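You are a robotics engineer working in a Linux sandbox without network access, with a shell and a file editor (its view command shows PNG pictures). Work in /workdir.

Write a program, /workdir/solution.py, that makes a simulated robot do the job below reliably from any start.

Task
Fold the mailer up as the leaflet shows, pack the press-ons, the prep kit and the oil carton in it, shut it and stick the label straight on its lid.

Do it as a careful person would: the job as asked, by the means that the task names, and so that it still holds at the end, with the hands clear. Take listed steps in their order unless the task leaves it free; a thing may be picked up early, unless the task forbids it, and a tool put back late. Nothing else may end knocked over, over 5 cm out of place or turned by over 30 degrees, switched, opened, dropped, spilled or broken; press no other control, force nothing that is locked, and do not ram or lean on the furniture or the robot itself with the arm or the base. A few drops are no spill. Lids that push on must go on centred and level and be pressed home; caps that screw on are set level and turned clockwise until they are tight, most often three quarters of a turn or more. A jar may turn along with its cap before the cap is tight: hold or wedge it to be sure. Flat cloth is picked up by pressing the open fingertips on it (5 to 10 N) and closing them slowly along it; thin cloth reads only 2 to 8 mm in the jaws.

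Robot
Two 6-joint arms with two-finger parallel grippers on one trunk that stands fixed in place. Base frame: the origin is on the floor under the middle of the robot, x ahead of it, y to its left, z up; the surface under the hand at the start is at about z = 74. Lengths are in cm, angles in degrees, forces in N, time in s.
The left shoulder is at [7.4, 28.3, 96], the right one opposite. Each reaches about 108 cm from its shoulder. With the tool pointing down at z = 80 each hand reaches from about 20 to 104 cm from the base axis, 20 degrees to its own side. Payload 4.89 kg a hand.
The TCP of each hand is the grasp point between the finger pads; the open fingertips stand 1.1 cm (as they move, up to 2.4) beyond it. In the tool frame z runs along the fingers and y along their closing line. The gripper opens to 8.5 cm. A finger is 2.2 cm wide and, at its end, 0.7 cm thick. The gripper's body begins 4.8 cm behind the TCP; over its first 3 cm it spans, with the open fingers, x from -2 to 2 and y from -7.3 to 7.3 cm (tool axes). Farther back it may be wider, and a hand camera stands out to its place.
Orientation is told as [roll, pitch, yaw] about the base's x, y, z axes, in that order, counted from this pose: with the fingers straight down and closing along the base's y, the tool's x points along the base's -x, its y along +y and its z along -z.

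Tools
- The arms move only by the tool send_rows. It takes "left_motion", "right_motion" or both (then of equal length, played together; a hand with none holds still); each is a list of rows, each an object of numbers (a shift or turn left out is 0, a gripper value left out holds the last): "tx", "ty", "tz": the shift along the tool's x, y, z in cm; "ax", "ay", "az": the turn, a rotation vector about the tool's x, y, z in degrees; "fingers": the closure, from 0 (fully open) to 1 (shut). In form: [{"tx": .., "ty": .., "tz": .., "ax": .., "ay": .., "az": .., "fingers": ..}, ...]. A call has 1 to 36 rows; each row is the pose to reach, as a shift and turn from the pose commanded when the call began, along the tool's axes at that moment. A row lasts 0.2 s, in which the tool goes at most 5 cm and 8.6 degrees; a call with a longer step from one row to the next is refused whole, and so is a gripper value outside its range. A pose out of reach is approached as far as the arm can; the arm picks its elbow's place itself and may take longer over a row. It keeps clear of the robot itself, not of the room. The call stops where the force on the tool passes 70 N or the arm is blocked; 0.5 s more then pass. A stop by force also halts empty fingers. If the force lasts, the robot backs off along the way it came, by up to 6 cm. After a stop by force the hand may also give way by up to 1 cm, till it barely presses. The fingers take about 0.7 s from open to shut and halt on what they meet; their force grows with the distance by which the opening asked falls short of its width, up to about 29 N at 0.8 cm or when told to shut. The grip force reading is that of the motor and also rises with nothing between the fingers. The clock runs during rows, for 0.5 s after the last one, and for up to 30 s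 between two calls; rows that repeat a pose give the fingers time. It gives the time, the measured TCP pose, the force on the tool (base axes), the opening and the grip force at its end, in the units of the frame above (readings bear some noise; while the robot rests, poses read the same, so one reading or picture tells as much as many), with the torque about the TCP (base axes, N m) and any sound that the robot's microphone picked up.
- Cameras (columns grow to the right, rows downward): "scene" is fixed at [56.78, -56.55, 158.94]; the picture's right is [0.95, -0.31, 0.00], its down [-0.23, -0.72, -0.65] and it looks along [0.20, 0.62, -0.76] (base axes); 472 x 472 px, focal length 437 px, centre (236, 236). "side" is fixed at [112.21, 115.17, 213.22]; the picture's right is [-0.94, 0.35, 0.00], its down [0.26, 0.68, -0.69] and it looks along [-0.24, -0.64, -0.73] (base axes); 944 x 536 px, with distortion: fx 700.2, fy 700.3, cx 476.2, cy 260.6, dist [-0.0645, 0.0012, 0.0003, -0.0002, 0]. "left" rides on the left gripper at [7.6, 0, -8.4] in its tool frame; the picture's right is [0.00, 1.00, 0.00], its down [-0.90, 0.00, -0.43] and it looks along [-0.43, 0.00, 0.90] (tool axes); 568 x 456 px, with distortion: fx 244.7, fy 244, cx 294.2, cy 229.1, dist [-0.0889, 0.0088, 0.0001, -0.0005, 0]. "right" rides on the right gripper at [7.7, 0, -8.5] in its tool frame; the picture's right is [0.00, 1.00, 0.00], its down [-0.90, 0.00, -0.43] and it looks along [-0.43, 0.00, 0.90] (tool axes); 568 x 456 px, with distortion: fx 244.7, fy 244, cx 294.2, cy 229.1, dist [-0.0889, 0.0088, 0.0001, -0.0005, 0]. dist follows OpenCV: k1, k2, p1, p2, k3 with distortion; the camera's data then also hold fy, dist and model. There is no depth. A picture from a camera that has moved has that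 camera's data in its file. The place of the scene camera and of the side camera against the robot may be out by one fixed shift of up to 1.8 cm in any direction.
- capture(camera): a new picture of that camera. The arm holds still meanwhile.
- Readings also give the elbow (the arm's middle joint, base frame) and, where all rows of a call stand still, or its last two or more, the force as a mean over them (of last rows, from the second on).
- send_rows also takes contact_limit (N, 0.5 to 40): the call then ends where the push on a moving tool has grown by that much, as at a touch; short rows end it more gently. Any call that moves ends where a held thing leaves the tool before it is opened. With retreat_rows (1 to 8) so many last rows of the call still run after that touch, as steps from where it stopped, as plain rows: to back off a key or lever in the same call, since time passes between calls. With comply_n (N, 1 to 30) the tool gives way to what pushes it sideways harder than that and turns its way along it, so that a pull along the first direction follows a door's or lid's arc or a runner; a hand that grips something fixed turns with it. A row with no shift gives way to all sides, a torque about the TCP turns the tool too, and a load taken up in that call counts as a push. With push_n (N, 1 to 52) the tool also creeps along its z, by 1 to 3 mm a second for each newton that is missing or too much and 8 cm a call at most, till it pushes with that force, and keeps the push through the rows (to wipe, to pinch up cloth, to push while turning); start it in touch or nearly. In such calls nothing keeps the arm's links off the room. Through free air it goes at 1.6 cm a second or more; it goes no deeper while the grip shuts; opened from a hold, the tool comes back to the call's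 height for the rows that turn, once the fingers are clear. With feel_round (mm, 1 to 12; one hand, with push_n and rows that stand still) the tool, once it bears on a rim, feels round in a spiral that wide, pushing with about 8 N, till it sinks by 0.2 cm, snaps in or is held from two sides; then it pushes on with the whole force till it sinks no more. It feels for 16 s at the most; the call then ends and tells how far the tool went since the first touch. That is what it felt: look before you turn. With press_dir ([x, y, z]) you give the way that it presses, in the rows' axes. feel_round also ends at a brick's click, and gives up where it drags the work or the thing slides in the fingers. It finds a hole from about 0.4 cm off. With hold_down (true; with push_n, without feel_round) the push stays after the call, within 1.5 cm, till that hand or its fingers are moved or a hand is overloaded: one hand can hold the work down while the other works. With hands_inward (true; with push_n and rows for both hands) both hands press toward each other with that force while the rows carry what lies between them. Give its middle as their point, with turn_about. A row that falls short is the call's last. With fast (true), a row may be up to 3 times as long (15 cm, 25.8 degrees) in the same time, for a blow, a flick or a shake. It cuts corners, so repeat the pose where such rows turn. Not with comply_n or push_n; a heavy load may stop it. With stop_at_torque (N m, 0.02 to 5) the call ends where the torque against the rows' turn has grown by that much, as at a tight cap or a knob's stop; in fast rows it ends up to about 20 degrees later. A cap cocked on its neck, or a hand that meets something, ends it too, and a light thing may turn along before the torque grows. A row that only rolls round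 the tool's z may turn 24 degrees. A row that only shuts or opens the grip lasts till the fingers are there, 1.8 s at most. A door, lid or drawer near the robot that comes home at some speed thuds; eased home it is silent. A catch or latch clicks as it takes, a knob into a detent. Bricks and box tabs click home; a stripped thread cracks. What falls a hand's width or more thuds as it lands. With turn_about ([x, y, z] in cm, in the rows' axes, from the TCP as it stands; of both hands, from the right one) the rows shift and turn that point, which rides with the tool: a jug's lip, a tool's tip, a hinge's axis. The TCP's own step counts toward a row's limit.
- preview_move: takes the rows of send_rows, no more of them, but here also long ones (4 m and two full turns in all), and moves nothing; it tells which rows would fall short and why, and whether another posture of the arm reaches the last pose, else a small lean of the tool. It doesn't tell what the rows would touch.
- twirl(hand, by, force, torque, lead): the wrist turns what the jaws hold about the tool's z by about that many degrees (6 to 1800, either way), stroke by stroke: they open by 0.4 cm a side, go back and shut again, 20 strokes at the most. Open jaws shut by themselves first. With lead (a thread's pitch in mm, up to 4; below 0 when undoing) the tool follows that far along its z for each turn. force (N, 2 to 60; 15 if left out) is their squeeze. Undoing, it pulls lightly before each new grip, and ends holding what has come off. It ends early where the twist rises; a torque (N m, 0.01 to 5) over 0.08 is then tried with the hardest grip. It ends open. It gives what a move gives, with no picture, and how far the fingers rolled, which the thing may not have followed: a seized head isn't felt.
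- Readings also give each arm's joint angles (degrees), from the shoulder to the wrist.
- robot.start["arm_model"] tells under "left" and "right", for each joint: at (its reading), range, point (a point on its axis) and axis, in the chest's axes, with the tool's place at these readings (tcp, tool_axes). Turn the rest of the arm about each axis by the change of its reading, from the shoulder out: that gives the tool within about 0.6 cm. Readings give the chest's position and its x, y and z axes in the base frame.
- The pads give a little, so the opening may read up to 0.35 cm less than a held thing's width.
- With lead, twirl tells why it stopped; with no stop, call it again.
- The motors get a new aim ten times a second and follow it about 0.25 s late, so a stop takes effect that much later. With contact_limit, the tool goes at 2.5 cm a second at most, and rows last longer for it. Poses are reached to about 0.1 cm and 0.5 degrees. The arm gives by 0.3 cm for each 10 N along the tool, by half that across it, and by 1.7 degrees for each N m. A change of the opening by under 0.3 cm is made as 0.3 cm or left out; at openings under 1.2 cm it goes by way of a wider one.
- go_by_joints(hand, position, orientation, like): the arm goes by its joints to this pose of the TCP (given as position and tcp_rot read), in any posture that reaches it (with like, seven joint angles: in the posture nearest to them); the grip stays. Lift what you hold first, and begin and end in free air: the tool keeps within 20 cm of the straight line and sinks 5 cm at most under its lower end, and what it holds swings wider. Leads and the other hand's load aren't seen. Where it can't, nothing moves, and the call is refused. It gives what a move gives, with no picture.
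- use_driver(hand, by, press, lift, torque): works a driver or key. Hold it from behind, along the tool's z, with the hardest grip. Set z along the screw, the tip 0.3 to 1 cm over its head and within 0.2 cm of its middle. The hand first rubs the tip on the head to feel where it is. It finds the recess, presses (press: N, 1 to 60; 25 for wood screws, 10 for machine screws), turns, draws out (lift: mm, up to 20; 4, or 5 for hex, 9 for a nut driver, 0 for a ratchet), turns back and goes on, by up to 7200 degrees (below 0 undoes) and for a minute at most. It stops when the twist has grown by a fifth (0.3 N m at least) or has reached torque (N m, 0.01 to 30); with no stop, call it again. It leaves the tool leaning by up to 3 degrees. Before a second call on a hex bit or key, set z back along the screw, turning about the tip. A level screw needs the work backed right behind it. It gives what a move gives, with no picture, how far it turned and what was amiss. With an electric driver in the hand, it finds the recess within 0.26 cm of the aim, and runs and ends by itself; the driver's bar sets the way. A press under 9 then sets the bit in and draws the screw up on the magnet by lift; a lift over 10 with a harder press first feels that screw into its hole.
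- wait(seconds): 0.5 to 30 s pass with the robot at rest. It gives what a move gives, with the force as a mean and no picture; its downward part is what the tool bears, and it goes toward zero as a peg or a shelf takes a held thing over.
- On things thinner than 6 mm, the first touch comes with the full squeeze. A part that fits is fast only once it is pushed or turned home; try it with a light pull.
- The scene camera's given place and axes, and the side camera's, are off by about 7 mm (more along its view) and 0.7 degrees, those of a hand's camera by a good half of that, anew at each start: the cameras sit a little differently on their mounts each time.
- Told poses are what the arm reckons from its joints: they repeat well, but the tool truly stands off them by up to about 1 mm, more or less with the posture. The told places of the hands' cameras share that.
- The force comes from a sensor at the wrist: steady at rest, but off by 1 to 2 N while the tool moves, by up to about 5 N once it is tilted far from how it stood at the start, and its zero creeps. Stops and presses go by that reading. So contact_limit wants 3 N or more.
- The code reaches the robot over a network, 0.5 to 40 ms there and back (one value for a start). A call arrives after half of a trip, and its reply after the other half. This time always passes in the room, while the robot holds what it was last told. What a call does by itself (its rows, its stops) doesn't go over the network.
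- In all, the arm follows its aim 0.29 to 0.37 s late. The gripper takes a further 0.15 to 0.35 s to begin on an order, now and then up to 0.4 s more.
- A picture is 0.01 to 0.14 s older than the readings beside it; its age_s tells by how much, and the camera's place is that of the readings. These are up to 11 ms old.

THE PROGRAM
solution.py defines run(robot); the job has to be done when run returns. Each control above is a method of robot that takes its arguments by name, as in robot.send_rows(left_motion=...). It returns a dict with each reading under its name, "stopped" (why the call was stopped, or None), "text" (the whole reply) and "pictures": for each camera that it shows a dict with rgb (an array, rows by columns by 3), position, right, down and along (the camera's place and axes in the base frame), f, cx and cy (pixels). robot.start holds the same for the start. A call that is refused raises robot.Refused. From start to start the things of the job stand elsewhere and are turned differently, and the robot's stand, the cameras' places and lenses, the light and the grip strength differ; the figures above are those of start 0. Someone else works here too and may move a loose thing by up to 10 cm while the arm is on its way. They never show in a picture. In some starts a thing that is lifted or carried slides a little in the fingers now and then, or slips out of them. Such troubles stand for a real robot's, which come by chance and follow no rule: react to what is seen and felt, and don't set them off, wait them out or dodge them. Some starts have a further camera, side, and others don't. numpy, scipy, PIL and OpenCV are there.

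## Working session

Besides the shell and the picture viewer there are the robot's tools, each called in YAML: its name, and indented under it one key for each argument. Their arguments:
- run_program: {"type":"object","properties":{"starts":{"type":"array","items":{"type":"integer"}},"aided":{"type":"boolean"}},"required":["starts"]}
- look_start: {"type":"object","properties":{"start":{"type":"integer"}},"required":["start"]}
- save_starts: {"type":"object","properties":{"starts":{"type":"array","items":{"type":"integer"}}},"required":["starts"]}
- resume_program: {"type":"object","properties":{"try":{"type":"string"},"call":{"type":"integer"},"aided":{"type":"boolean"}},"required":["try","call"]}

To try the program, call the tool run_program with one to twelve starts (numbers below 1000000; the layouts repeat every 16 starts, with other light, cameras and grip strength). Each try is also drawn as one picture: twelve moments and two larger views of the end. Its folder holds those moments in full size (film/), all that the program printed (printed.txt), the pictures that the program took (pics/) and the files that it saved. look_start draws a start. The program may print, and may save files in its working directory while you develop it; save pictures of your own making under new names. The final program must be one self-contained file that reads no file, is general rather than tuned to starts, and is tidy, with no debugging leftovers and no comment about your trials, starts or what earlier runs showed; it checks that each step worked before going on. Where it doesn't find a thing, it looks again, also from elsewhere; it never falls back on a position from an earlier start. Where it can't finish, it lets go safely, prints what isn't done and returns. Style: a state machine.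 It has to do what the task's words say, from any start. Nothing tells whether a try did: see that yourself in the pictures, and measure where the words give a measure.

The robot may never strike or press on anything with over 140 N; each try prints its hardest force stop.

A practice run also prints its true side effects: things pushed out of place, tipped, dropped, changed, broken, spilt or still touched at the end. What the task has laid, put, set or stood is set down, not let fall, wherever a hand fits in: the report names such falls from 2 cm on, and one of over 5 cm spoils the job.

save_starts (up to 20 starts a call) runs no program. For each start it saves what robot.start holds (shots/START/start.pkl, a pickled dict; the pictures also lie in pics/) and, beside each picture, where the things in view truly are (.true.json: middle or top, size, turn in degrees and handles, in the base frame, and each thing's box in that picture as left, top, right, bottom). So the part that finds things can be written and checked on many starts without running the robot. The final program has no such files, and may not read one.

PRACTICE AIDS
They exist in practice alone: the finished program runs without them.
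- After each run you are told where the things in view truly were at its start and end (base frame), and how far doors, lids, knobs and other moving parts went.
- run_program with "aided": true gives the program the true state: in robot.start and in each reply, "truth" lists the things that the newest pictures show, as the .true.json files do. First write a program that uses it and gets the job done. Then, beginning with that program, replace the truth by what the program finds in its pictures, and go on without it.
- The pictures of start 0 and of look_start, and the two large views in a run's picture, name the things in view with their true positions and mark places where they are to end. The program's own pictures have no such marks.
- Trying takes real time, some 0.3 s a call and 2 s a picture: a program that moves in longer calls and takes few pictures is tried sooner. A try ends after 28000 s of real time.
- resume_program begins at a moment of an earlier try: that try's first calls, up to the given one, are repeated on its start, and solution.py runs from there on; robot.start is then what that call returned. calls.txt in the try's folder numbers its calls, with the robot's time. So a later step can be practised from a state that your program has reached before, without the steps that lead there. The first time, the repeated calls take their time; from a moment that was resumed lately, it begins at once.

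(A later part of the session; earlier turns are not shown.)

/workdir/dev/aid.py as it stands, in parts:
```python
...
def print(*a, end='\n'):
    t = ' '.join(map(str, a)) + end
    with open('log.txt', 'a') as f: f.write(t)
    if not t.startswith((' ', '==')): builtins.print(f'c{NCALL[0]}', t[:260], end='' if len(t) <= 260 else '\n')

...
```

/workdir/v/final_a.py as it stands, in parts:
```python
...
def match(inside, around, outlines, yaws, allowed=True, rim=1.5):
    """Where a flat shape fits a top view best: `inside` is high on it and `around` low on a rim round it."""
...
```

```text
truly, parts that move: mailer right front ear turns from 90 (shut) to 0 (open) degrees: -0 at the start, -0 to 155.5 on the way, 89.5 at the end; mailer right outer wall turns from 90 (shut) to 0 (open) degrees: -0 at the start, -0.1 to 90.4 on the way, 89.6 at the end; mailer right wall top turns from 90 (shut) to 0 (open) degrees: 0 at the start, -0.8 to 99.3 on the way, 93.8 at the end; mailer right inner wall turns from 90 (shut) to 0 (open) degrees: 0 at the start, 0 to 108.9 on the way, 85.5 at the end; mailer front wall turns from 90 (shut) to 0 (open) degrees: 0 at the start, 0 to 125.1 on the way, 89.4 at the end; mailer right back ear turns from 90 (shut) to 0 (open) degrees: 0 at the start, -42.9 to 153.1 on the way, 89.5 at the end; mailer back wall turns from 90 (shut) to 0 (open) degrees: -0 at the start, -0 to 151.9 on the way, 90.8 at the end; mailer left inner wall turns from 90 (shut) to 0 (open) degrees: 0 at the start, -0.3 to 122.1 on the way, 88.5 at the end
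c26 make room: the fingers came down on something beside the press-ons
c37 MOVED press-ons [ 65.  24. 112.] [ 70.  28. 118.]
c379 The mailer is folded, packed, shut and labelled.

start 115: the program ran to its end; ended at 948 s after 423 calls; force stops 0; side effects: none; picture: runs/056_start115/film.png
truly, at the start (base frame, cm): mailer middle [63.9, -4.1, 74.1], turned -45.0 degrees; press-ons middle [54.0, 26.9, 74.8], turned 161.0 degrees; mailer inside top [64.2, -3.8, 74.3], turned -45.0 degrees; prep kit middle [54.0, 40.8, 74.8], turned -138.0 degrees; oil carton middle [73.9, 28.8, 74.9], turned 142.0 degrees; label middle [69.6, -36.3, 81.5], turned -59.0 degrees; mailer right front ear middle [65.8, -18.7, 74.1], turned to -0.0 degrees (shut 90.0, open 0.0); mailer front wall middle [57.5, -10.6, 74.1], turned to 0.0 degrees (shut 90.0, open 0.0); mailer right outer wall middle [72.9, -13.0, 74.1], turned to -0.0 degrees (shut 90.0, open 0.0); mailer right wall top middle [75.4, -15.5, 74.1], turned to 0.0 degrees (shut 90.0, open 0.0); mailer left lid wing middle [69.2, 16.3, 74.1], turned to 0.0 degrees (shut 90.0, open 0.0); mailer right inner wall middle [77.9, -18.0, 74.1], turned to 0.0 degrees (shut 90.0, open 0.0); label feeder middle [72.0, -34.9, 77.7], turned -59.0 degrees; mailer left back ear middle [62.0, 10.5, 74.1], turned to 0.0 degrees (shut 90.0, open 0.0); mailer right back ear middle [78.5, -5.9, 74.1], turned to 0.0 degrees (shut 90.0, open 0.0); mailer left front ear middle [49.3, -2.3, 74.1], turned to -0.0 degrees (shut 90.0, open 0.0)
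truly, at the end (base frame, cm): mailer middle [61.5, 4.0, 74.1], turned -90.0 degrees; press-ons middle [62.1, 7.0, 75.1], turned -179.0 degrees; mailer inside top [61.9, 4.0, 74.3], turned -90.0 degrees; prep kit middle [62.0, 0.4, 75.1], turned -180.0 degrees; oil carton middle [59.4, 3.8, 76.9], turned 91.0 degrees; label middle [61.6, 1.7, 80.6], turned -90.0 degrees; mailer right wall top middle [61.6, -5.0, 80.6], turned to 93.3 degrees (shut 90.0, open 0.0); mailer left wall top middle [61.5, 13.1, 80.6], turned to 91.2 degrees (shut 90.0, open 0.0); mailer right lid wing middle [61.7, -4.1, 78.0], turned to 91.2 degrees (shut 90.0, open 0.0); mailer left lid wing middle [61.6, 12.2, 78.0], turned to 90.7 degrees (shut 90.0, open 0.0); mailer right outer wall middle [61.6, -5.3, 77.4], turned to 89.6 degrees (shut 90.0, open 0.0); mailer right back ear middle [64.8, -4.9, 77.2], turned to 89.5 degrees (shut 90.0, open 0.0); mailer left outer wall middle [61.5, 13.4, 77.4], turned to 89.6 degrees (shut 90.0, open 0.0); mailer left back ear middle [64.7, 13.1, 77.2], turned to 89.5 degrees (shut 90.0, open 0.0); mailer right inner wall middle [61.6, -4.6, 77.4], turned to 86.0 degrees (shut 90.0, open 0.0); mailer left inner wall middle [61.5, 12.7, 77.4], turned to 88.2 degrees (shut 90.0, open 0.0)
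truly, parts that move: mailer right front ear turns from 90 (shut) to 0 (open) degrees: -0 at the start, -0 to 154.1 on the way, 89.5 at the end; mailer front wall turns from 90 (shut) to 0 (open) degrees: 0 at the start, 0 to 125.8 on the way, 89.4 at the end; mailer right outer wall turns from 90 (shut) to 0 (open) degrees: -0 at the start, -0.3 to 90.2 on the way, 89.6 at the end; mailer right wall top turns from 90 (shut) to 0 (open) degrees: 0 at the start, -1 to 99 on the way, 93.3 at the end; mailer left lid wing turns from 90 (shut) to 0 (open) degrees: 0 at the start, 0 to 155.3 on the way, 90.7 at the end; mailer right inner wall turns from 90 (shut) to 0 (open) degrees: 0 at the start, 0 to 109.5 on the way, 86 at the end; mailer left back ear turns from 90 (shut) to 0 (open) degrees: 0 at the start, -39.5 to 147.8 on the way, 89.5 at the end; mailer right back ear turns from 90 (shut) to 0 (open) degrees: 0 at the start, -44.5 to 153.6 on the way, 89.5 at the end
c262 pack: stopped in row 11 (left hand): the held thing left the tool; the commanded pose is now the measured one
c273 MOVED press-ons [ 61.  26. 178.] [ 61.  37. 173.]
c423 The mailer is folded, packed, shut and labelled.

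start 116: the program ran to its end; ended at 865 s after 377 calls; force stops 0; side effects: none; picture: runs/056_start116/film.png
truly, at the start (base frame, cm): mailer middle [63.6, -7.6, 74.1], turned -73.0 degrees; press-ons middle [51.8, 24.5, 74.8], turned 112.0 degrees; mailer inside top [64.0, -7.4, 74.3], turned -73.0 degrees; prep kit middle [61.0, 23.5, 74.8], turned 88.0 degrees; oil carton middle [79.6, 24.9, 74.9], turned 83.0 degrees; label middle [77.0, -32.1, 81.5], turned -123.0 degrees; mailer left inner wall middle [57.8, 11.3, 74.1], turned to 0.0 degrees (shut 90.0, open 0.0); mailer left wall top middle [58.9, 7.9, 74.1], turned to 0.0 degrees (shut 90.0, open 0.0); mailer left back ear middle [68.8, 6.2, 74.1], turned to 0.0 degrees (shut 90.0, open 0.0); mailer left lid wing middle [77.9, 7.9, 74.1], turned to 0.0 degrees (shut 90.0, open 0.0); mailer right front ear middle [58.4, -21.3, 74.1], turned to -0.0 degrees (shut 90.0, open 0.0); mailer left outer wall middle [59.9, 4.5, 74.1], turned to -0.0 degrees (shut 90.0, open 0.0); mailer right outer wall middle [67.3, -19.6, 74.1], turned to -0.0 degrees (shut 90.0, open 0.0); mailer right wall top middle [68.4, -23.0, 74.1], turned to 0.0 degrees (shut 90.0, open 0.0); mailer front wall middle [54.9, -10.2, 74.1], turned to 0.0 degrees (shut 90.0, open 0.0); mailer right inner wall middle [69.4, -26.4, 74.1], turned to 0.0 degrees (shut 90.0, open 0.0)
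truly, at the end (base frame, cm): mailer middle [64.6, 4.9, 74.1], turned -92.0 degrees; press-ons middle [65.4, 7.8, 75.1], turned 179.0 degrees; mailer inside top [65.0, 4.9, 74.3], turned -92.0 degrees; prep kit middle [64.9, 1.4, 75.1], turned -1.0 degrees; oil carton middle [62.6, 4.8, 76.9], turned -92.0 degrees; label middle [64.6, 2.5, 80.6], turned -91.0 degrees; mailer right wall top middle [64.4, -4.1, 80.6], turned to 93.4 degrees (shut 90.0, open 0.0); mailer left wall top middle [64.9, 14.0, 80.7], turned to 86.6 degrees (shut 90.0, open 0.0); mailer right lid wing middle [64.5, -3.2, 78.0], turned to 92.1 degrees (shut 90.0, open 0.0); mailer left lid wing middle [64.9, 13.1, 78.0], turned to 90.1 degrees (shut 90.0, open 0.0); mailer right outer wall middle [64.4, -4.4, 77.4], turned to 89.6 degrees (shut 90.0, open 0.0); mailer left outer wall middle [64.9, 14.3, 77.4], turned to 89.6 degrees (shut 90.0, open 0.0); mailer left back ear middle [68.1, 13.9, 77.2], turned to 89.5 degrees (shut 90.0, open 0.0); mailer left inner wall middle [64.8, 13.6, 77.5], turned to 92.8 degrees (shut 90.0, open 0.0); mailer right inner wall middle [64.4, -3.7, 77.4], turned to 86.0 degrees (shut 90.0, open 0.0); mailer left front ear middle [61.6, 14.0, 77.3], turned to 89.5 degrees (shut 90.0, open 0.0)
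truly, parts that move: mailer left inner wall turns from 90 (shut) to 0 (open) degrees: 0 at the start, 0 to 120.3 on the way, 92.8 at the end; mailer left wall top turns from 90 (shut) to 0 (open) degrees: 0 at the start, 0 to 88.1 on the way, 86.6 at the end; mailer left back ear turns from 90 (shut) to 0 (open) degrees: 0 at the start, -42.8 to 148.8 on the way, 89.5 at the end; mailer left lid wing turns from 90 (shut) to 0 (open) degrees: 0 at the start, 0 to 154.2 on the way, 90.1 at the end; mailer right front ear turns from 90 (shut) to 0 (open) degrees: -0 at the start, -0 to 157.7 on the way, 89.5 at the end; mailer left outer wall turns from 90 (shut) to 0 (open) degrees: -0 at the start, -0.1 to 90.4 on the way, 89.6 at the end; mailer right outer wall turns from 90 (shut) to 0 (open) degrees: -0 at the start, -0.2 to 90.4 on the way, 89.6 at the end; mailer right wall top turns from 90 (shut) to 0 (open) degrees: 0 at the start, -0.9 to 99.2 on the way, 93.4 at the end
c377 The mailer is folded, packed, shut and labelled.

start 117: the program ran to its end; ended at 969 s after 415 calls; force stops 0; side effects: none; picture: runs/056_start117/film.png
truly, at the start (base frame, cm): mailer middle [56.7, -1.9, 74.1], turned -135.0 degrees; press-ons middle [51.6, 25.5, 74.8], turned -179.0 degrees; mailer inside top [57.0, -2.2, 74.3], turned -135.0 degrees; prep kit middle [66.1, 37.9, 74.8], turned 49.0 degrees; oil carton middle [73.4, 25.7, 74.9], turned -13.0 degrees; label middle [70.6, -37.7, 81.5], turned -54.0 degrees; mailer right back ear middle [54.8, -16.5, 74.1], turned to 0.0 degrees (shut 90.0, open 0.0); mailer right outer wall middle [47.8, -10.8, 74.1], turned to -0.0 degrees (shut 90.0, open 0.0); mailer right wall top middle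 [45.3, -13.3, 74.1], turned to 0.0 degrees (shut 90.0, open 0.0); mailer right lid wing middle [62.0, -22.3, 74.1], turned to 0.0 degrees (shut 90.0, open 0.0); mailer right inner wall middle [42.8, -15.8, 74.1], turned to 0.0 degrees (shut 90.0, open 0.0); mailer back wall middle [63.2, -8.4, 74.1], turned to -0.0 degrees (shut 90.0, open 0.0); mailer lid middle [69.5, -14.8, 74.1], turned to -0.0 degrees (shut 90.0, open 0.0); mailer right front ear middle [42.1, -3.7, 74.1], turned to -0.0 degrees (shut 90.0, open 0.0); mailer front wall middle [50.3, 4.6, 74.1], turned to 0.0 degrees (shut 90.0, open 0.0); mailer tuck flap middle [75.6, -20.9, 74.1], turned to -0.0 degrees (shut 90.0, open 0.0)
truly, at the end (base frame, cm): mailer middle [61.2, 1.1, 74.1], turned -90.0 degrees; press-ons middle [61.9, 4.0, 75.1], turned 179.0 degrees; mailer inside top [61.6, 1.1, 74.3], turned -90.0 degrees; prep kit middle [61.5, -2.4, 75.1], turned 0.0 degrees; oil carton middle [59.0, 1.0, 76.9], turned -91.0 degrees; label middle [61.3, -1.3, 80.6], turned -91.0 degrees; mailer left wall top middle [61.3, 10.1, 80.6], turned to 91.0 degrees (shut 90.0, open 0.0); mailer right wall top middle [61.2, -7.9, 80.6], turned to 93.8 degrees (shut 90.0, open 0.0); mailer left lid wing middle [61.4, 9.3, 78.0], turned to 90.6 degrees (shut 90.0, open 0.0); mailer right lid wing middle [61.3, -7.0, 78.0], turned to 91.8 degrees (shut 90.0, open 0.0); mailer left outer wall middle [61.3, 10.5, 77.4], turned to 89.6 degrees (shut 90.0, open 0.0); mailer left back ear middle [64.5, 10.1, 77.2], turned to 89.5 degrees (shut 90.0, open 0.0); mailer right outer wall middle [61.2, -8.2, 77.4], turned to 89.6 degrees (shut 90.0, open 0.0); mailer right back ear middle [64.4, -7.9, 77.2], turned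 to 89.5 degrees (shut 90.0, open 0.0); mailer left inner wall middle [61.3, 9.8, 77.4], turned to 88.4 degrees (shut 90.0, open 0.0); mailer right inner wall middle [61.2, -7.5, 77.4], turned to 85.6 degrees (shut 90.0, open 0.0)
truly, parts that move: mailer right back ear turns from 90 (shut) to 0 (open) degrees: 0 at the start, -44.1 to 153.5 on the way, 89.5 at the end; mailer right outer wall turns from 90 (shut) to 0 (open) degrees: -0 at the start, -0 to 90.4 on the way, 89.6 at the end; mailer right wall top turns from 90 (shut) to 0 (open) degrees: 0 at the start, -0.9 to 99.3 on the way, 93.8 at the end; mailer right lid wing turns from 90 (shut) to 0 (open) degrees: 0 at the start, 0 to 157.2 on the way, 91.8 at the end; mailer right inner wall turns from 90 (shut) to 0 (open) degrees: 0 at the start, 0 to 108.8 on the way, 85.6 at the end; mailer back wall turns from 90 (shut) to 0 (open) degrees: -0 at the start, -0 to 152.1 on the way, 90.8 at the end; mailer lid turns from 90 (shut) to 0 (open) degrees: -0 at the start, -0.6 to 91.5 on the way, 91.5 at the end; mailer right front ear turns from 90 (shut) to 0 (open) degrees: -0 at the start, -0 to 156.1 on the way, 89.5 at the end
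c415 The mailer is folded, packed, shut and labelled.

start 118: the program ran to its end; ended at 876 s after 383 calls; force stops 0; side effects: none; picture: runs/056_start118/film.png
truly, at the start (base frame, cm): mailer middle [60.0, -4.8, 74.1], turned -90.0 degrees; press-ons middle [89.5, 20.9, 74.8], turned -73.0 degrees; mailer inside top [60.4, -4.8, 74.3], turned -90.0 degrees; prep kit middle [70.0, 26.8, 74.8], turned -135.0 degrees; oil carton middle [57.3, 30.6, 74.9], turned 19.0 degrees; label middle [70.9, -39.2, 81.5], turned -85.0 degrees; mailer right front ear middle [51.0, -16.4, 74.1], turned to -0.0 degrees (shut 90.0, open 0.0); mailer right outer wall middle [60.0, -17.4, 74.1], turned to -0.0 degrees (shut 90.0, open 0.0); mailer right wall top middle [60.0, -21.0, 74.1], turned to 0.0 degrees (shut 90.0, open 0.0); mailer right inner wall middle [60.0, -24.5, 74.1], turned to 0.0 degrees (shut 90.0, open 0.0); mailer left inner wall middle [60.0, 14.9, 74.1], turned to 0.0 degrees (shut 90.0, open 0.0); mailer left wall top middle [60.0, 11.4, 74.1], turned to 0.0 degrees (shut 90.0, open 0.0); mailer front wall middle [50.9, -4.8, 74.1], turned to 0.0 degrees (shut 90.0, open 0.0); mailer left front ear middle [51.0, 6.8, 74.1], turned to -0.0 degrees (shut 90.0, open 0.0); mailer right back ear middle [69.1, -16.4, 74.1], turned to 0.0 degrees (shut 90.0, open 0.0); mailer left outer wall middle [60.0, 7.8, 74.1], turned to -0.0 degrees (shut 90.0, open 0.0)
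truly, at the end (base frame, cm): mailer middle [64.6, 3.0, 74.1], turned -91.0 degrees; press-ons middle [65.2, 5.7, 75.1], turned -1.0 degrees; mailer inside top [65.0, 3.0, 74.3], turned -91.0 degrees; prep kit middle [64.7, -0.8, 75.1], turned 179.0 degrees; oil carton middle [62.5, 2.8, 76.9], turned -91.0 degrees; label middle [64.7, 0.5, 80.6], turned -91.0 degrees; mailer left wall top middle [64.7, 12.0, 80.6], turned to 92.8 degrees (shut 90.0, open 0.0); mailer right wall top middle [64.4, -6.1, 80.6], turned to 93.7 degrees (shut 90.0, open 0.0); mailer left lid wing middle [64.8, 11.1, 78.0], turned to 92.0 degrees (shut 90.0, open 0.0); mailer right lid wing middle [64.5, -5.3, 78.0], turned to 89.1 degrees (shut 90.0, open 0.0); mailer left outer wall middle [64.8, 12.3, 77.4], turned to 89.6 degrees (shut 90.0, open 0.0); mailer left back ear middle [68.0, 11.9, 77.2], turned to 89.5 degrees (shut 90.0, open 0.0); mailer right back ear middle [67.6, -6.1, 77.2], turned to 89.5 degrees (shut 90.0, open 0.0); mailer right outer wall middle [64.4, -6.4, 77.4], turned to 89.6 degrees (shut 90.0, open 0.0); mailer left inner wall middle [64.7, 11.6, 77.4], turned to 86.5 degrees (shut 90.0, open 0.0); mailer right inner wall middle [64.4, -5.7, 77.4], turned to 85.7 degrees (shut 90.0, open 0.0)
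truly, parts that move: mailer right front ear turns from 90 (shut) to 0 (open) degrees: -0 at the start, -0 to 153.6 on the way, 89.5 at the end; mailer right outer wall turns from 90 (shut) to 0 (open) degrees: -0 at the start, -0 to 90.1 on the way, 89.6 at the end; mailer right wall top turns from 90 (shut) to 0 (open) degrees: 0 at the start, -0.9 to 98.2 on the way, 93.7 at the end; mailer right inner wall turns from 90 (shut) to 0 (open) degrees: 0 at the start, 0 to 109.6 on the way, 85.7 at the end; mailer left inner wall turns from 90 (shut) to 0 (open) degrees: 0 at the start, 0 to 123 on the way, 86.5 at the end; mailer left wall top turns from 90 (shut) to 0 (open) degrees: 0 at the start, 0 to 94.9 on the way, 92.8 at the end; mailer front wall turns from 90 (shut) to 0 (open) degrees: 0 at the start, 0 to 126.9 on the way, 89.5 at the end; mailer left front ear turns from 90 (shut) to 0 (open) degrees: -0 at the start, -0 to 156.6 on the way, 89.5 at the end
c383 The mailer is folded, packed, shut and labelled.

start 119: the program ran to its end; ended at 900 s after 395 calls; force stops 0; side effects: none; picture: runs/056_start119/film.png
truly, at the start (base frame, cm): mailer middle [73.3, -11.9, 74.1], turned -98.0 degrees; press-ons middle [81.4, 20.2, 74.8], turned -20.0 degrees; mailer inside top [73.7, -11.9, 74.3], turned -98.0 degrees; prep kit middle [84.7, 10.8, 74.8], turned -28.0 degrees; oil carton middle [96.9, 13.2, 74.9], turned -145.0 degrees; label middle [95.4, -34.5, 81.5], turned -62.0 degrees; mailer right outer wall middle [71.5, -24.4, 74.1], turned to -0.0 degrees (shut 90.0, open 0.0); mailer right front ear middle [62.7, -22.1, 74.1], turned to -0.0 degrees (shut 90.0, open 0.0); mailer right wall top middle [71.0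, -27.9, 74.1], turned to 0.0 degrees (shut 90.0, open 0.0); mailer right inner wall middle [70.5, -31.4, 74.1], turned to 0.0 degrees (shut 90.0, open 0.0); mailer right back ear middle [80.6, -24.7, 74.1], turned to 0.0 degrees (shut 90.0, open 0.0); mailer front wall middle [64.3, -10.6, 74.1], turned to 0.0 degrees (shut 90.0, open 0.0); mailer left front ear middle [66.0, 0.9, 74.1], turned to -0.0 degrees (shut 90.0, open 0.0); mailer back wall middle [82.4, -13.2, 74.1], turned to -0.0 degrees (shut 90.0, open 0.0); mailer left inner wall middle [76.1, 7.6, 74.1], turned to 0.0 degrees (shut 90.0, open 0.0); mailer right lid wing middle [89.8, -25.0, 74.1], turned to 0.0 degrees (shut 90.0, open 0.0)
truly, at the end (base frame, cm): mailer middle [66.4, -0.2, 74.1], turned -91.0 degrees; press-ons middle [67.0, 2.7, 75.1], turned -1.0 degrees; mailer inside top [66.8, -0.2, 74.3], turned -91.0 degrees; prep kit middle [66.7, -3.8, 75.1], turned -1.0 degrees; oil carton middle [64.2, -0.2, 76.9], turned -90.0 degrees; label middle [66.4, -2.5, 80.6], turned -91.0 degrees; mailer right wall top middle [66.3, -9.2, 80.6], turned to 93.8 degrees (shut 90.0, open 0.0); mailer left wall top middle [66.5, 8.8, 80.6], turned to 91.1 degrees (shut 90.0, open 0.0); mailer right lid wing middle [66.4, -8.3, 78.0], turned to 91.0 degrees (shut 90.0, open 0.0); mailer left lid wing middle [66.6, 8.0, 78.0], turned to 90.6 degrees (shut 90.0, open 0.0); mailer right back ear middle [69.5, -9.2, 77.2], turned to 89.5 degrees (shut 90.0, open 0.0); mailer right outer wall middle [66.3, -9.5, 77.4], turned to 89.6 degrees (shut 90.0, open 0.0); mailer left outer wall middle [66.5, 9.2, 77.4], turned to 89.6 degrees (shut 90.0, open 0.0); mailer left back ear middle [69.7, 8.8,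 77.2], turned to 89.5 degrees (shut 90.0, open 0.0); mailer right inner wall middle [66.3, -8.8, 77.4], turned to 85.5 degrees (shut 90.0, open 0.0); mailer left inner wall middle [66.5, 8.4, 77.4], turned to 88.2 degrees (shut 90.0, open 0.0)
truly, parts that move: mailer right outer wall turns from 90 (shut) to 0 (open) degrees: -0 at the start, -0.2 to 90.3 on the way, 89.6 at the end; mailer right front ear turns from 90 (shut) to 0 (open) degrees: -0 at the start, -0 to 154.1 on the way, 89.5 at the end; mailer right wall top turns from 90 (shut) to 0 (open) degrees: 0 at the start, -1 to 98.7 on the way, 93.8 at the end; mailer right inner wall turns from 90 (shut) to 0 (open) degrees: 0 at the start, 0 to 109 on the way, 85.5 at the end; mailer right back ear turns from 90 (shut) to 0 (open) degrees: 0 at the start, -45.8 to 153 on the way, 89.5 at the end; mailer front wall turns from 90 (shut) to 0 (open) degrees: 0 at the start, 0 to 125.9 on the way, 89.4 at the end; mailer left front ear turns from 90 (shut) to 0 (open) degrees: -0 at the start, -0 to 152.5 on the way, 89.5 at the end; mailer back wall turns from 90 (shut) to 0 (open) degrees: -0 at the start, -0 to 96 on the way, 90.8 at the end
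c395 The mailer is folded, packed, shut and labelled.

start 120: the program ran to its end; ended at 969 s after 422 calls; force stops 0; side effects: none; picture: runs/056_start120/film.png
truly, at the start (base frame, cm): mailer middle [60.9, 2.5, 74.1], turned 154.0 degrees; press-ons middle [69.5, 31.9, 74.8], turned -30.0 degrees; mailer inside top [60.7, 2.1, 74.3], turned 154.0 degrees; prep kit middle [83.3, 37.7, 74.8], turned 77.0 degrees; oil carton middle [57.4, 33.2, 74.9], turned -42.0 degrees; label middle [59.1, -32.8, 81.5], turned -104.0 degrees; mailer back wall middle [56.8, -5.8, 74.1], turned to -0.0 degrees (shut 90.0, open 0.0); mailer lid middle [52.9, -13.8, 74.1], turned to -0.0 degrees (shut 90.0, open 0.0); mailer left back ear middle [67.3, -10.8, 74.1], turned to 0.0 degrees (shut 90.0, open 0.0); mailer left lid wing middle [62.3, -18.5, 74.1], turned to 0.0 degrees (shut 90.0, open 0.0); mailer left outer wall middle [72.2, -3.1, 74.1], turned to -0.0 degrees (shut 90.0, open 0.0); mailer right back ear middle [46.5, -0.5, 74.1], turned to 0.0 degrees (shut 90.0, open 0.0); mailer right lid wing middle [43.3, -9.2, 74.1], turned to 0.0 degrees (shut 90.0, open 0.0); mailer tuck flap middle [49.0, -21.5, 74.1], turned to -0.0 degrees (shut 90.0, open 0.0); mailer left wall top middle [75.4, -4.7, 74.1], turned to 0.0 degrees (shut 90.0, open 0.0); mailer right outer wall middle [49.6, 8.0, 74.1], turned to -0.0 degrees (shut 90.0, open 0.0)
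truly, at the end (base frame, cm): mailer middle [59.1, 13.5, 74.1], turned -93.0 degrees; prep kit middle [59.2, 9.8, 75.1], turned -2.0 degrees; label middle [58.9, 11.0, 80.6], turned -93.0 degrees; mailer left wall top middle [59.5, 22.5, 80.6], turned to 91.4 degrees (shut 90.0, open 0.0); mailer right wall top middle [58.6, 4.5, 80.6], turned to 94.4 degrees (shut 90.0, open 0.0); mailer left lid wing middle [59.5, 21.6, 78.0], turned to 91.0 degrees (shut 90.0, open 0.0); mailer left outer wall middle [59.5, 22.8, 77.4], turned to 89.6 degrees (shut 90.0, open 0.0); mailer right lid wing middle [58.8, 5.3, 78.0], turned to 90.8 degrees (shut 90.0, open 0.0); mailer left back ear middle [62.7, 22.3, 77.2], turned to 89.5 degrees (shut 90.0, open 0.0); mailer right back ear middle [61.9, 4.3, 77.2], turned to 89.5 degrees (shut 90.0, open 0.0); mailer left inner wall middle [59.4, 22.1, 77.4], turned to 87.9 degrees (shut 90.0, open 0.0); mailer right outer wall middle [58.6, 4.1, 77.4], turned to 89.6 degrees (shut 90.0, open 0.0); mailer right inner wall middle [58.7, 4.9, 77.4], turned to 85.0 degrees (shut 90.0, open 0.0); mailer left front ear middle [56.2, 22.6, 77.3], turned to 89.5 degrees (shut 90.0, open 0.0); mailer right front ear middle [55.4, 4.6, 77.3], turned to 89.5 degrees (shut 90.0, open 0.0); mailer lid middle [59.1, 13.5, 80.4], turned to 91.5 degrees (shut 90.0, open 0.0)
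truly, parts that move: mailer back wall turns from 90 (shut) to 0 (open) degrees: -0 at the start, -0.1 to 152.5 on the way, 90.8 at the end; mailer lid turns from 90 (shut) to 0 (open) degrees: -0 at the start, -0.8 to 91.5 on the way, 91.5 at the end; mailer left back ear turns from 90 (shut) to 0 (open) degrees: 0 at the start, -43.2 to 148.3 on the way, 89.5 at the end; mailer left lid wing turns from 90 (shut) to 0 (open) degrees: 0 at the start, 0 to 155.8 on the way, 91 at the end; mailer left outer wall turns from 90 (shut) to 0 (open) degrees: -0 at the start, -0.1 to 90.5 on the way, 89.6 at the end; mailer right back ear turns from 90 (shut) to 0 (open) degrees: 0 at the start, -45.2 to 154.9 on the way, 89.5 at the end; mailer right lid wing turns from 90 (shut) to 0 (open) degrees: 0 at the start, 0 to 155.4 on the way, 90.8 at the end; mailer tuck flap turns from 90 (shut) to 0 (open) degrees: -0 at the start, -0.6 to 110.2 on the way, 88.1 at the end
c298 pack: the fingers missed the oil carton
c309 MOVED oil carton [ 50.  52. 138.] [ 48.  47. 137.]
c422 The mailer is folded, packed, shut and labelled.

start 121: the program ran to its end; ended at 949 s after 395 calls; force stops 0; side effects: none; picture: runs/056_start121/film.png
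truly, at the start (base frame, cm): mailer middle [72.0, -7.0, 74.1], turned 33.0 degrees; press-ons middle [65.9, 33.5, 74.8], turned -52.0 degrees; mailer inside top [71.8, -6.7, 74.3], turned 33.0 degrees; prep kit middle [67.7, 44.9, 74.8], turned -33.0 degrees; oil carton middle [85.4, 34.3, 74.9], turned -14.0 degrees; label middle [70.5, -40.8, 81.5], turned -58.0 degrees; mailer left inner wall middle [55.4, -17.7, 74.1], turned to 0.0 degrees (shut 90.0, open 0.0); mailer left wall top middle [58.4, -15.8, 74.1], turned to 0.0 degrees (shut 90.0, open 0.0); mailer left outer wall middle [61.4, -13.8, 74.1], turned to -0.0 degrees (shut 90.0, open 0.0); mailer left back ear middle [57.4, -5.7, 74.1], turned to 0.0 degrees (shut 90.0, open 0.0); mailer left front ear middle [67.1, -20.9, 74.1], turned to -0.0 degrees (shut 90.0, open 0.0); mailer left lid wing middle [53.3, 2.6, 74.1], turned to 0.0 degrees (shut 90.0, open 0.0); mailer back wall middle [67.1, 0.7, 74.1], turned to -0.0 degrees (shut 90.0, open 0.0); mailer right lid wing middle [71.2, 14.0, 74.1], turned to 0.0 degrees (shut 90.0, open 0.0); mailer tuck flap middle [57.6, 15.5, 74.1], turned to -0.0 degrees (shut 90.0, open 0.0); mailer front wall middle [77.0, -14.7, 74.1], turned to 0.0 degrees (shut 90.0, open 0.0)
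truly, at the end (base frame, cm): mailer middle [63.6, -0.4, 74.1], turned -94.0 degrees; press-ons middle [64.5, 2.3, 75.1], turned 176.0 degrees; mailer inside top [64.0, -0.5, 74.3], turned -94.0 degrees; prep kit middle [63.5, -4.1, 75.1], turned -4.0 degrees; oil carton middle [61.5, -0.4, 76.9], turned -94.0 degrees; label middle [63.4, -2.9, 80.6], turned -94.0 degrees; mailer left wall top middle [64.2, 8.6, 80.7], turned to 90.4 degrees (shut 90.0, open 0.0); mailer right wall top middle [62.9, -9.4, 80.6], turned to 93.6 degrees (shut 90.0, open 0.0); mailer left lid wing middle [64.3, 7.7, 78.0], turned to 90.6 degrees (shut 90.0, open 0.0); mailer right lid wing middle [63.1, -8.6, 78.0], turned to 91.2 degrees (shut 90.0, open 0.0); mailer left outer wall middle [64.2, 8.9, 77.4], turned to 89.6 degrees (shut 90.0, open 0.0); mailer right back ear middle [66.1, -9.6, 77.2], turned to 89.5 degrees (shut 90.0, open 0.0); mailer right outer wall middle [62.9, -9.8, 77.4], turned to 89.6 degrees (shut 90.0, open 0.0); mailer left back ear middle [67.4, 8.3, 77.2], turned to 89.5 degrees (shut 90.0, open 0.0); mailer left inner wall middle [64.2, 8.2, 77.4], turned to 89.0 degrees (shut 90.0, open 0.0); mailer right inner wall middle [63.0, -9.0, 77.4], turned to 85.7 degrees (shut 90.0, open 0.0)
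truly, parts that move: mailer left inner wall turns from 90 (shut) to 0 (open) degrees: 0 at the start, 0 to 123 on the way, 89 at the end; mailer left wall top turns from 90 (shut) to 0 (open) degrees: 0 at the start, -0.2 to 91.9 on the way, 90.4 at the end; mailer left outer wall turns from 90 (shut) to 0 (open) degrees: -0 at the start, -0.1 to 90.5 on the way, 89.6 at the end; mailer left back ear turns from 90 (shut) to 0 (open) degrees: 0 at the start, -42.8 to 148.7 on the way, 89.5 at the end; mailer left front ear turns from 90 (shut) to 0 (open) degrees: -0 at the start, -0 to 155.6 on the way, 89.5 at the end; mailer left lid wing turns from 90 (shut) to 0 (open) degrees: 0 at the start, 0 to 155.1 on the way, 90.6 at the end; mailer back wall turns from 90 (shut) to 0 (open) degrees: -0 at the start, -0.1 to 152.4 on the way, 90.8 at the end; mailer right lid wing turns from 90 (shut) to 0 (open) degrees: 0 at the start, 0 to 156 on the way, 91.2 at the end
c395 The mailer is folded, packed, shut and labelled.

start 122: the program ran to its end; ended at 876 s after 394 calls; force stops 0; side effects: none; picture: runs/056_start122/film.png
truly, at the start (base frame, cm): mailer middle [59.6, -0.5, 74.1], turned -119.0 degrees; press-ons middle [60.0, 28.0, 74.8], turned 90.0 degrees; mailer inside top [60.0, -0.7, 74.3], turned -119.0 degrees; prep kit middle [80.7, 12.6, 74.8], turned 159.0 degrees; oil carton middle [76.0, 28.2, 74.9], turned -121.0 degrees; label middle [54.9, -35.3, 81.5], turned -103.0 degrees; mailer left inner wall middle [69.0, 16.8, 74.1], turned to 0.0 degrees (shut 90.0, open 0.0); mailer left wall top middle [67.3, 13.7, 74.1], turned to 0.0 degrees (shut 90.0, open 0.0); mailer right outer wall middle [53.6, -11.6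, 74.1], turned to -0.0 degrees (shut 90.0, open 0.0); mailer right wall top middle [51.9, -14.7, 74.1], turned to 0.0 degrees (shut 90.0, open 0.0); mailer right inner wall middle [50.2, -17.8, 74.1], turned to 0.0 degrees (shut 90.0, open 0.0); mailer right back ear middle [62.0, -15.0, 74.1], turned to 0.0 degrees (shut 90.0, open 0.0); mailer left front ear middle [57.2, 14.0, 74.1], turned to -0.0 degrees (shut 90.0, open 0.0); mailer left outer wall middle [65.6, 10.5, 74.1], turned to -0.0 degrees (shut 90.0, open 0.0); mailer right front ear middle [46.1, -6.4, 74.1], turned to -0.0 degrees (shut 90.0, open 0.0); mailer back wall middle [67.7, -4.9, 74.1], turned to -0.0 degrees (shut 90.0, open 0.0)
truly, at the end (base frame, cm): mailer middle [59.1, 9.2, 74.1], turned -93.0 degrees; press-ons middle [59.9, 12.3, 75.1], turned 177.0 degrees; mailer inside top [59.5, 9.2, 74.3], turned -93.0 degrees; prep kit middle [59.3, 5.8, 75.1], turned 178.0 degrees; oil carton middle [57.0, 9.4, 76.9], turned 87.0 degrees; label middle [59.1, 7.1, 80.6], turned -93.0 degrees; mailer right wall top middle [58.7, 0.2, 80.6], turned to 93.6 degrees (shut 90.0, open 0.0); mailer left wall top middle [59.6, 18.2, 80.7], turned to 89.0 degrees (shut 90.0, open 0.0); mailer right lid wing middle [58.9, 1.1, 78.0], turned to 90.8 degrees (shut 90.0, open 0.0); mailer left lid wing middle [59.6, 17.4, 78.0], turned to 90.3 degrees (shut 90.0, open 0.0); mailer right back ear middle [61.9, 0.1, 77.2], turned to 89.5 degrees (shut 90.0, open 0.0); mailer right outer wall middle [58.7, -0.1, 77.4], turned to 89.6 degrees (shut 90.0, open 0.0); mailer left outer wall middle [59.6, 18.6, 77.4], turned to 89.6 degrees (shut 90.0, open 0.0); mailer left back ear middle [62.8, 18.1, 77.2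], turned to 89.5 degrees (shut 90.0, open 0.0); mailer right inner wall middle [58.7, 0.6, 77.4], turned to 85.8 degrees (shut 90.0, open 0.0); mailer left inner wall middle [59.6, 17.8, 77.5], turned to 90.4 degrees (shut 90.0, open 0.0)
truly, parts that move: mailer left inner wall turns from 90 (shut) to 0 (open) degrees: 0 at the start, 0 to 122.6 on the way, 90.4 at the end; mailer left wall top turns from 90 (shut) to 0 (open) degrees: 0 at the start, -0.1 to 89.4 on the way, 89 at the end; mailer right outer wall turns from 90 (shut) to 0 (open) degrees: -0 at the start, -0 to 90.4 on the way, 89.6 at the end; mailer right wall top turns from 90 (shut) to 0 (open) degrees: 0 at the start, -1 to 99.3 on the way, 93.6 at the end; mailer right inner wall turns from 90 (shut) to 0 (open) degrees: 0 at the start, 0 to 107.3 on the way, 85.8 at the end; mailer right back ear turns from 90 (shut) to 0 (open) degrees: 0 at the start, -44.2 to 153.4 on the way, 89.5 at the end; mailer left front ear turns from 90 (shut) to 0 (open) degrees: -0 at the start, -0 to 152.1 on the way, 89.5 at the end; mailer left outer wall turns from 90 (shut) to 0 (open) degrees: -0 at the start, -0.1 to 90.5 on the way, 89.6 at the end
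c394 The mailer is folded, packed, shut and labelled.

start 123: the program ran to its end; ended at 903 s after 410 calls; force stops 0; side effects: none; picture: runs/056_start123/film.png
truly, at the start (base frame, cm): mailer middle [63.0, -16.0, 74.1], turned -95.0 degrees; press-ons middle [60.3, 22.9, 74.8], turned -98.0 degrees; mailer inside top [63.4, -16.0, 74.3], turned -95.0 degrees; prep kit middle [78.2, 12.0, 74.8], turned 17.0 degrees; oil carton middle [88.3, 16.9, 74.9], turned 100.0 degrees; label middle [81.8, -44.0, 81.5], turned -125.0 degrees; mailer right front ear middle [53.0, -26.8, 74.1], turned to -0.0 degrees (shut 90.0, open 0.0); mailer right outer wall middle [61.9, -28.6, 74.1], turned to -0.0 degrees (shut 90.0, open 0.0); mailer right wall top middle [61.6, -32.1, 74.1], turned to 0.0 degrees (shut 90.0, open 0.0); mailer front wall middle [53.9, -15.2, 74.1], turned to 0.0 degrees (shut 90.0, open 0.0); mailer right inner wall middle [61.3, -35.6, 74.1], turned to 0.0 degrees (shut 90.0, open 0.0); mailer left inner wall middle [64.6, 3.6, 74.1], turned to 0.0 degrees (shut 90.0, open 0.0); mailer right back ear middle [71.0, -28.4, 74.1], turned to 0.0 degrees (shut 90.0, open 0.0); mailer left wall top middle [64.3, 0.1, 74.1], turned to 0.0 degrees (shut 90.0, open 0.0); mailer left front ear middle [55.0, -3.7, 74.1], turned to -0.0 degrees (shut 90.0, open 0.0); mailer back wall middle [72.1, -16.8, 74.1], turned to -0.0 degrees (shut 90.0, open 0.0)
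truly, at the end (base frame, cm): mailer middle [66.3, -0.2, 74.1], turned -88.0 degrees; press-ons middle [66.9, 2.8, 75.1], turned -178.0 degrees; mailer inside top [66.7, -0.2, 74.3], turned -88.0 degrees; prep kit middle [66.7, -3.7, 75.1], turned 2.0 degrees; oil carton middle [64.3, -0.3, 76.9], turned 92.0 degrees; label middle [66.5, -2.5, 80.6], turned -88.0 degrees; mailer right wall top middle [66.6, -9.2, 80.6], turned to 94.3 degrees (shut 90.0, open 0.0); mailer left wall top middle [66.0, 8.8, 80.6], turned to 91.6 degrees (shut 90.0, open 0.0); mailer right lid wing middle [66.7, -8.3, 78.0], turned to 91.0 degrees (shut 90.0, open 0.0); mailer right outer wall middle [66.6, -9.5, 77.4], turned to 89.6 degrees (shut 90.0, open 0.0); mailer right back ear middle [69.8, -9.1, 77.2], turned to 89.5 degrees (shut 90.0, open 0.0); mailer left lid wing middle [66.1, 7.9, 78.0], turned to 91.4 degrees (shut 90.0, open 0.0); mailer right inner wall middle [66.6, -8.8, 77.4], turned to 85.0 degrees (shut 90.0, open 0.0); mailer left back ear middle [69.2, 8.9, 77.2], turned to 89.5 degrees (shut 90.0, open 0.0); mailer left outer wall middle [66.0, 9.2, 77.4], turned to 89.6 degrees (shut 90.0, open 0.0); mailer left inner wall middle [66.0, 8.4, 77.4], turned to 87.8 degrees (shut 90.0, open 0.0)
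truly, parts that move: mailer right front ear turns from 90 (shut) to 0 (open) degrees: -0 at the start, -0 to 156.5 on the way, 89.5 at the end; mailer right outer wall turns from 90 (shut) to 0 (open) degrees: -0 at the start, -0.2 to 90.4 on the way, 89.6 at the end; mailer right wall top turns from 90 (shut) to 0 (open) degrees: 0 at the start, -0.9 to 99.4 on the way, 94.3 at the end; mailer front wall turns from 90 (shut) to 0 (open) degrees: 0 at the start, 0 to 127.3 on the way, 89.4 at the end; mailer right inner wall turns from 90 (shut) to 0 (open) degrees: 0 at the start, 0 to 108.5 on the way, 85 at the end; mailer left inner wall turns from 90 (shut) to 0 (open) degrees: 0 at the start, -0.2 to 120.8 on the way, 87.8 at the end; mailer right back ear turns from 90 (shut) to 0 (open) degrees: 0 at the start, -41.9 to 154.1 on the way, 89.5 at the end; mailer left wall top turns from 90 (shut) to 0 (open) degrees: 0 at the start, -0.2 to 92.8 on the way, 91.6 at the end
c268 pack: the fingers missed the prep kit
c279 MOVED prep kit [  78.   37. -162.] [  79.   44. -162.]
c410 The mailer is folded, packed, shut and labelled.
```

```bash
cd /workdir; grep -h "lies" runs/056_start120/log.txt | cut -c1-120; sed -n '1,32p' runs/056_start113/log.txt | cut -c1-230; grep -h "score" runs/056_*/log.txt | awk '{print $3,$2}' | sort | tr '\n' ';'
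```

```text
  score 0.64  press-ons lies [-2.9  0.9  1.1] 89 0 [74.3, 76.0]
  score 0.73  prep kit lies [3.5 0.5 1.1] 90 0 [74.3, 75.9]
  score 0.57  oil carton lies [ 0.  -2.   2.9] 0 1 [75.9, 77.9]
== survey c0 t=0
 table [ 46. -64.  64.] bench [ 63.   3. -90.] box [ 59.   4. -58.] (-0.14,0.01,0.2) (-0.10,-0.02,0.9) (-0.15,0.05,0.5) (-0.06,-0.16,0.3) (-0.13,0.24,0.3) leaflet [ 99.  -5. -79.]
== make room c22 t=39
  press-ons c24 [  60.   37. -135.] (0.11,0.15,0.4)
 [down -0.33] c31 L[55.1,44.4,74.5] F[-1,1,0] w5.20 
  oil carton c35 [  77.   32. -179.] (0.28,-0.03,0.1)
 [down -0.06] c42 L[77.0,38.5,74.3] F[0,0,1] w1.96 
  prep kit c46 [90. 29. 38.] (-0.14,-0.15,0.4)
make room: the fingers came down on something beside the prep kit
 [failed] c48 L[-4.4,39.6,1.9] F[1,1,1] w5.80 R[27.7,-22.2,32.0] F[-1,-1,0] w8.52 off[0.1,0.1]-0 
   CLOSE c52 left let_go<run {'reach': -1.7}
== make room c53 t=90
   ROUTE left poor -84.6 to [ 63.  20. 102.]
   CLOSE c53 left travel<look {'reach': -30.0}
make room: left hand out of reach, approached as far as the arm can: row 2 (row 2: joint 3 at its end (1 is at the shoulder); short by 2.5 cm and 0.0 degrees)
 [failed] c54 L[-4.6,41.2,11.5] F[1,0,0] w6.80 R[27.7,-22.2,32.0] F[-1,0,0] w8.52 off[0.1,0.1]-0 
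   CLOSE c57 left let_go<run {'reach': -0.6}
   CLOSE c58 left let_go<run {'reach': -30.0}
letting go: left hand out of reach, approached as far as the arm can: row 2 (row 2: joint 3 at its end (1 is at the shoulder); short by 1.8 cm and 0.0 degrees)
== make room c59 t=94
   ROUTE left poor -78.9 to [ 63.  20. 102.]
   CLOSE c59 left travel<look {'reach': -30.0}
 look c63 [ 58.9   3.8 -58. ] err(-0.11,0.05,0.0) q0.92
MOVED prep kit [90. 29. 38.] [87. 33. 51.]
  prep kit c67 [  88.   34. -129.] (0.06,0.17,-0.2)
 [down -0.19] c74 L[91.0,44.5,74.5] F[0,1,0] w3.60 
 look c80 [ 58.9   3.8 -57.9] err(-0.09,0.02,0.1) q0.93
== turn blank c80 t=134
 [dragged 7/7 {'left': (-12.5, 0), 'right': (19.5, 0)}] c86 L[54.6,15.5,74.8] F[-7,0,14] w0.00 R[55.0,-16.6,74.5] F[8,0,10] w0.00 
 look c91 [ 58.6   3.6 -69.6] err(-0.05,0.01,-0.6) q0.91
 [dragged 7/7 {'left': (-19.5, 0), 'right': (19.5, 0)}] c97 L[56.1,22.0,74.8] F[-5,3,12] w0.00 R[49.7,-16.5,74.5] F[9,-1,13] w0.00 
 look c102 [ 57.    2.2 -84.4] err(-0.06,0.04,-0.4) q0.92
oil 0.46;oil 0.48;oil 0.48;oil 0.49;oil 0.50;oil 0.50;oil 0.50;oil 0.52;oil 0.52;oil 0.54;oil 0.54;oil 0.57;prep 0.68;prep 0.71;prep 0.72;prep 0.73;prep 0.73;prep 0.74;prep 0.74;prep 0.75;prep 0.75;prep 0.75;prep 0.77;prep 0.77;press-ons 0.64;press-ons 0.64;press-ons 0.66;press-ons 0.66;press-ons 0.68;press-ons 0.69;press-ons 0.69;press-ons 0.70;press-ons 0.71;press-ons 0.71;press-ons 0.72;press-ons 0.73;
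```

```bash
cd /workdir && grep -H "ROUTE\|STOP\|SOUND.*thud" runs/056_*/log.txt | cut -c15-150; grep -h CLOSE runs/056_*/log.txt | sed -E 's/ c[0-9]+//' | python3 -c "
import sys,re,collections,ast
d=collections.defaultdict(list)
for l in sys.stdin:
    m=re.match(r'\s*CLOSE (\w+) (\S+) (\{.*\})',l)
    for k,v in ast.literal_eval(m.group(3)).items(): d[(m.group(1),m.group(2),k)].append(v)
for k,v in sorted(d.items(),key=lambda kv:min(kv[1])): print(k,len(v),min(v))
" | head -40
```

```text
112/log.txt:   ROUTE left poor -1.4 to [76. -0. 96.]
113/log.txt:   ROUTE left poor -84.6 to [ 63.  20. 102.]
113/log.txt:   ROUTE left poor -78.9 to [ 63.  20. 102.]
114/log.txt:   ROUTE left poor -1.3 to [76. -1. 96.]
119/log.txt:   ROUTE left poor -1.6 to [90. 46. 77.]
119/log.txt:   ROUTE left poor -4.8 to [89.  8. 85.]
('left', 'let_go<run', 'reach') 3 -30.0
('left', 'travel<look', 'reach') 2 -30.0
('left', 'travel<set_down', 'reach') 1 -1.0
('left', 'pick<fetch', 'reach') 3 -0.5
('left', 'travel<fetch', 'reach') 1 -0.3
('left', 'let_go<run', 'oil carton') 1 -0.2
('right', 'peel_label<take_label', 'reach') 2 -0.1
('left', 'travel<roll_side', 'prep kit') 1 -0.0
('left', 'let_go<run', 'prep kit') 1 0.0
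('right', 'fold_flap<ears', 'feeder') 1 0.6
```

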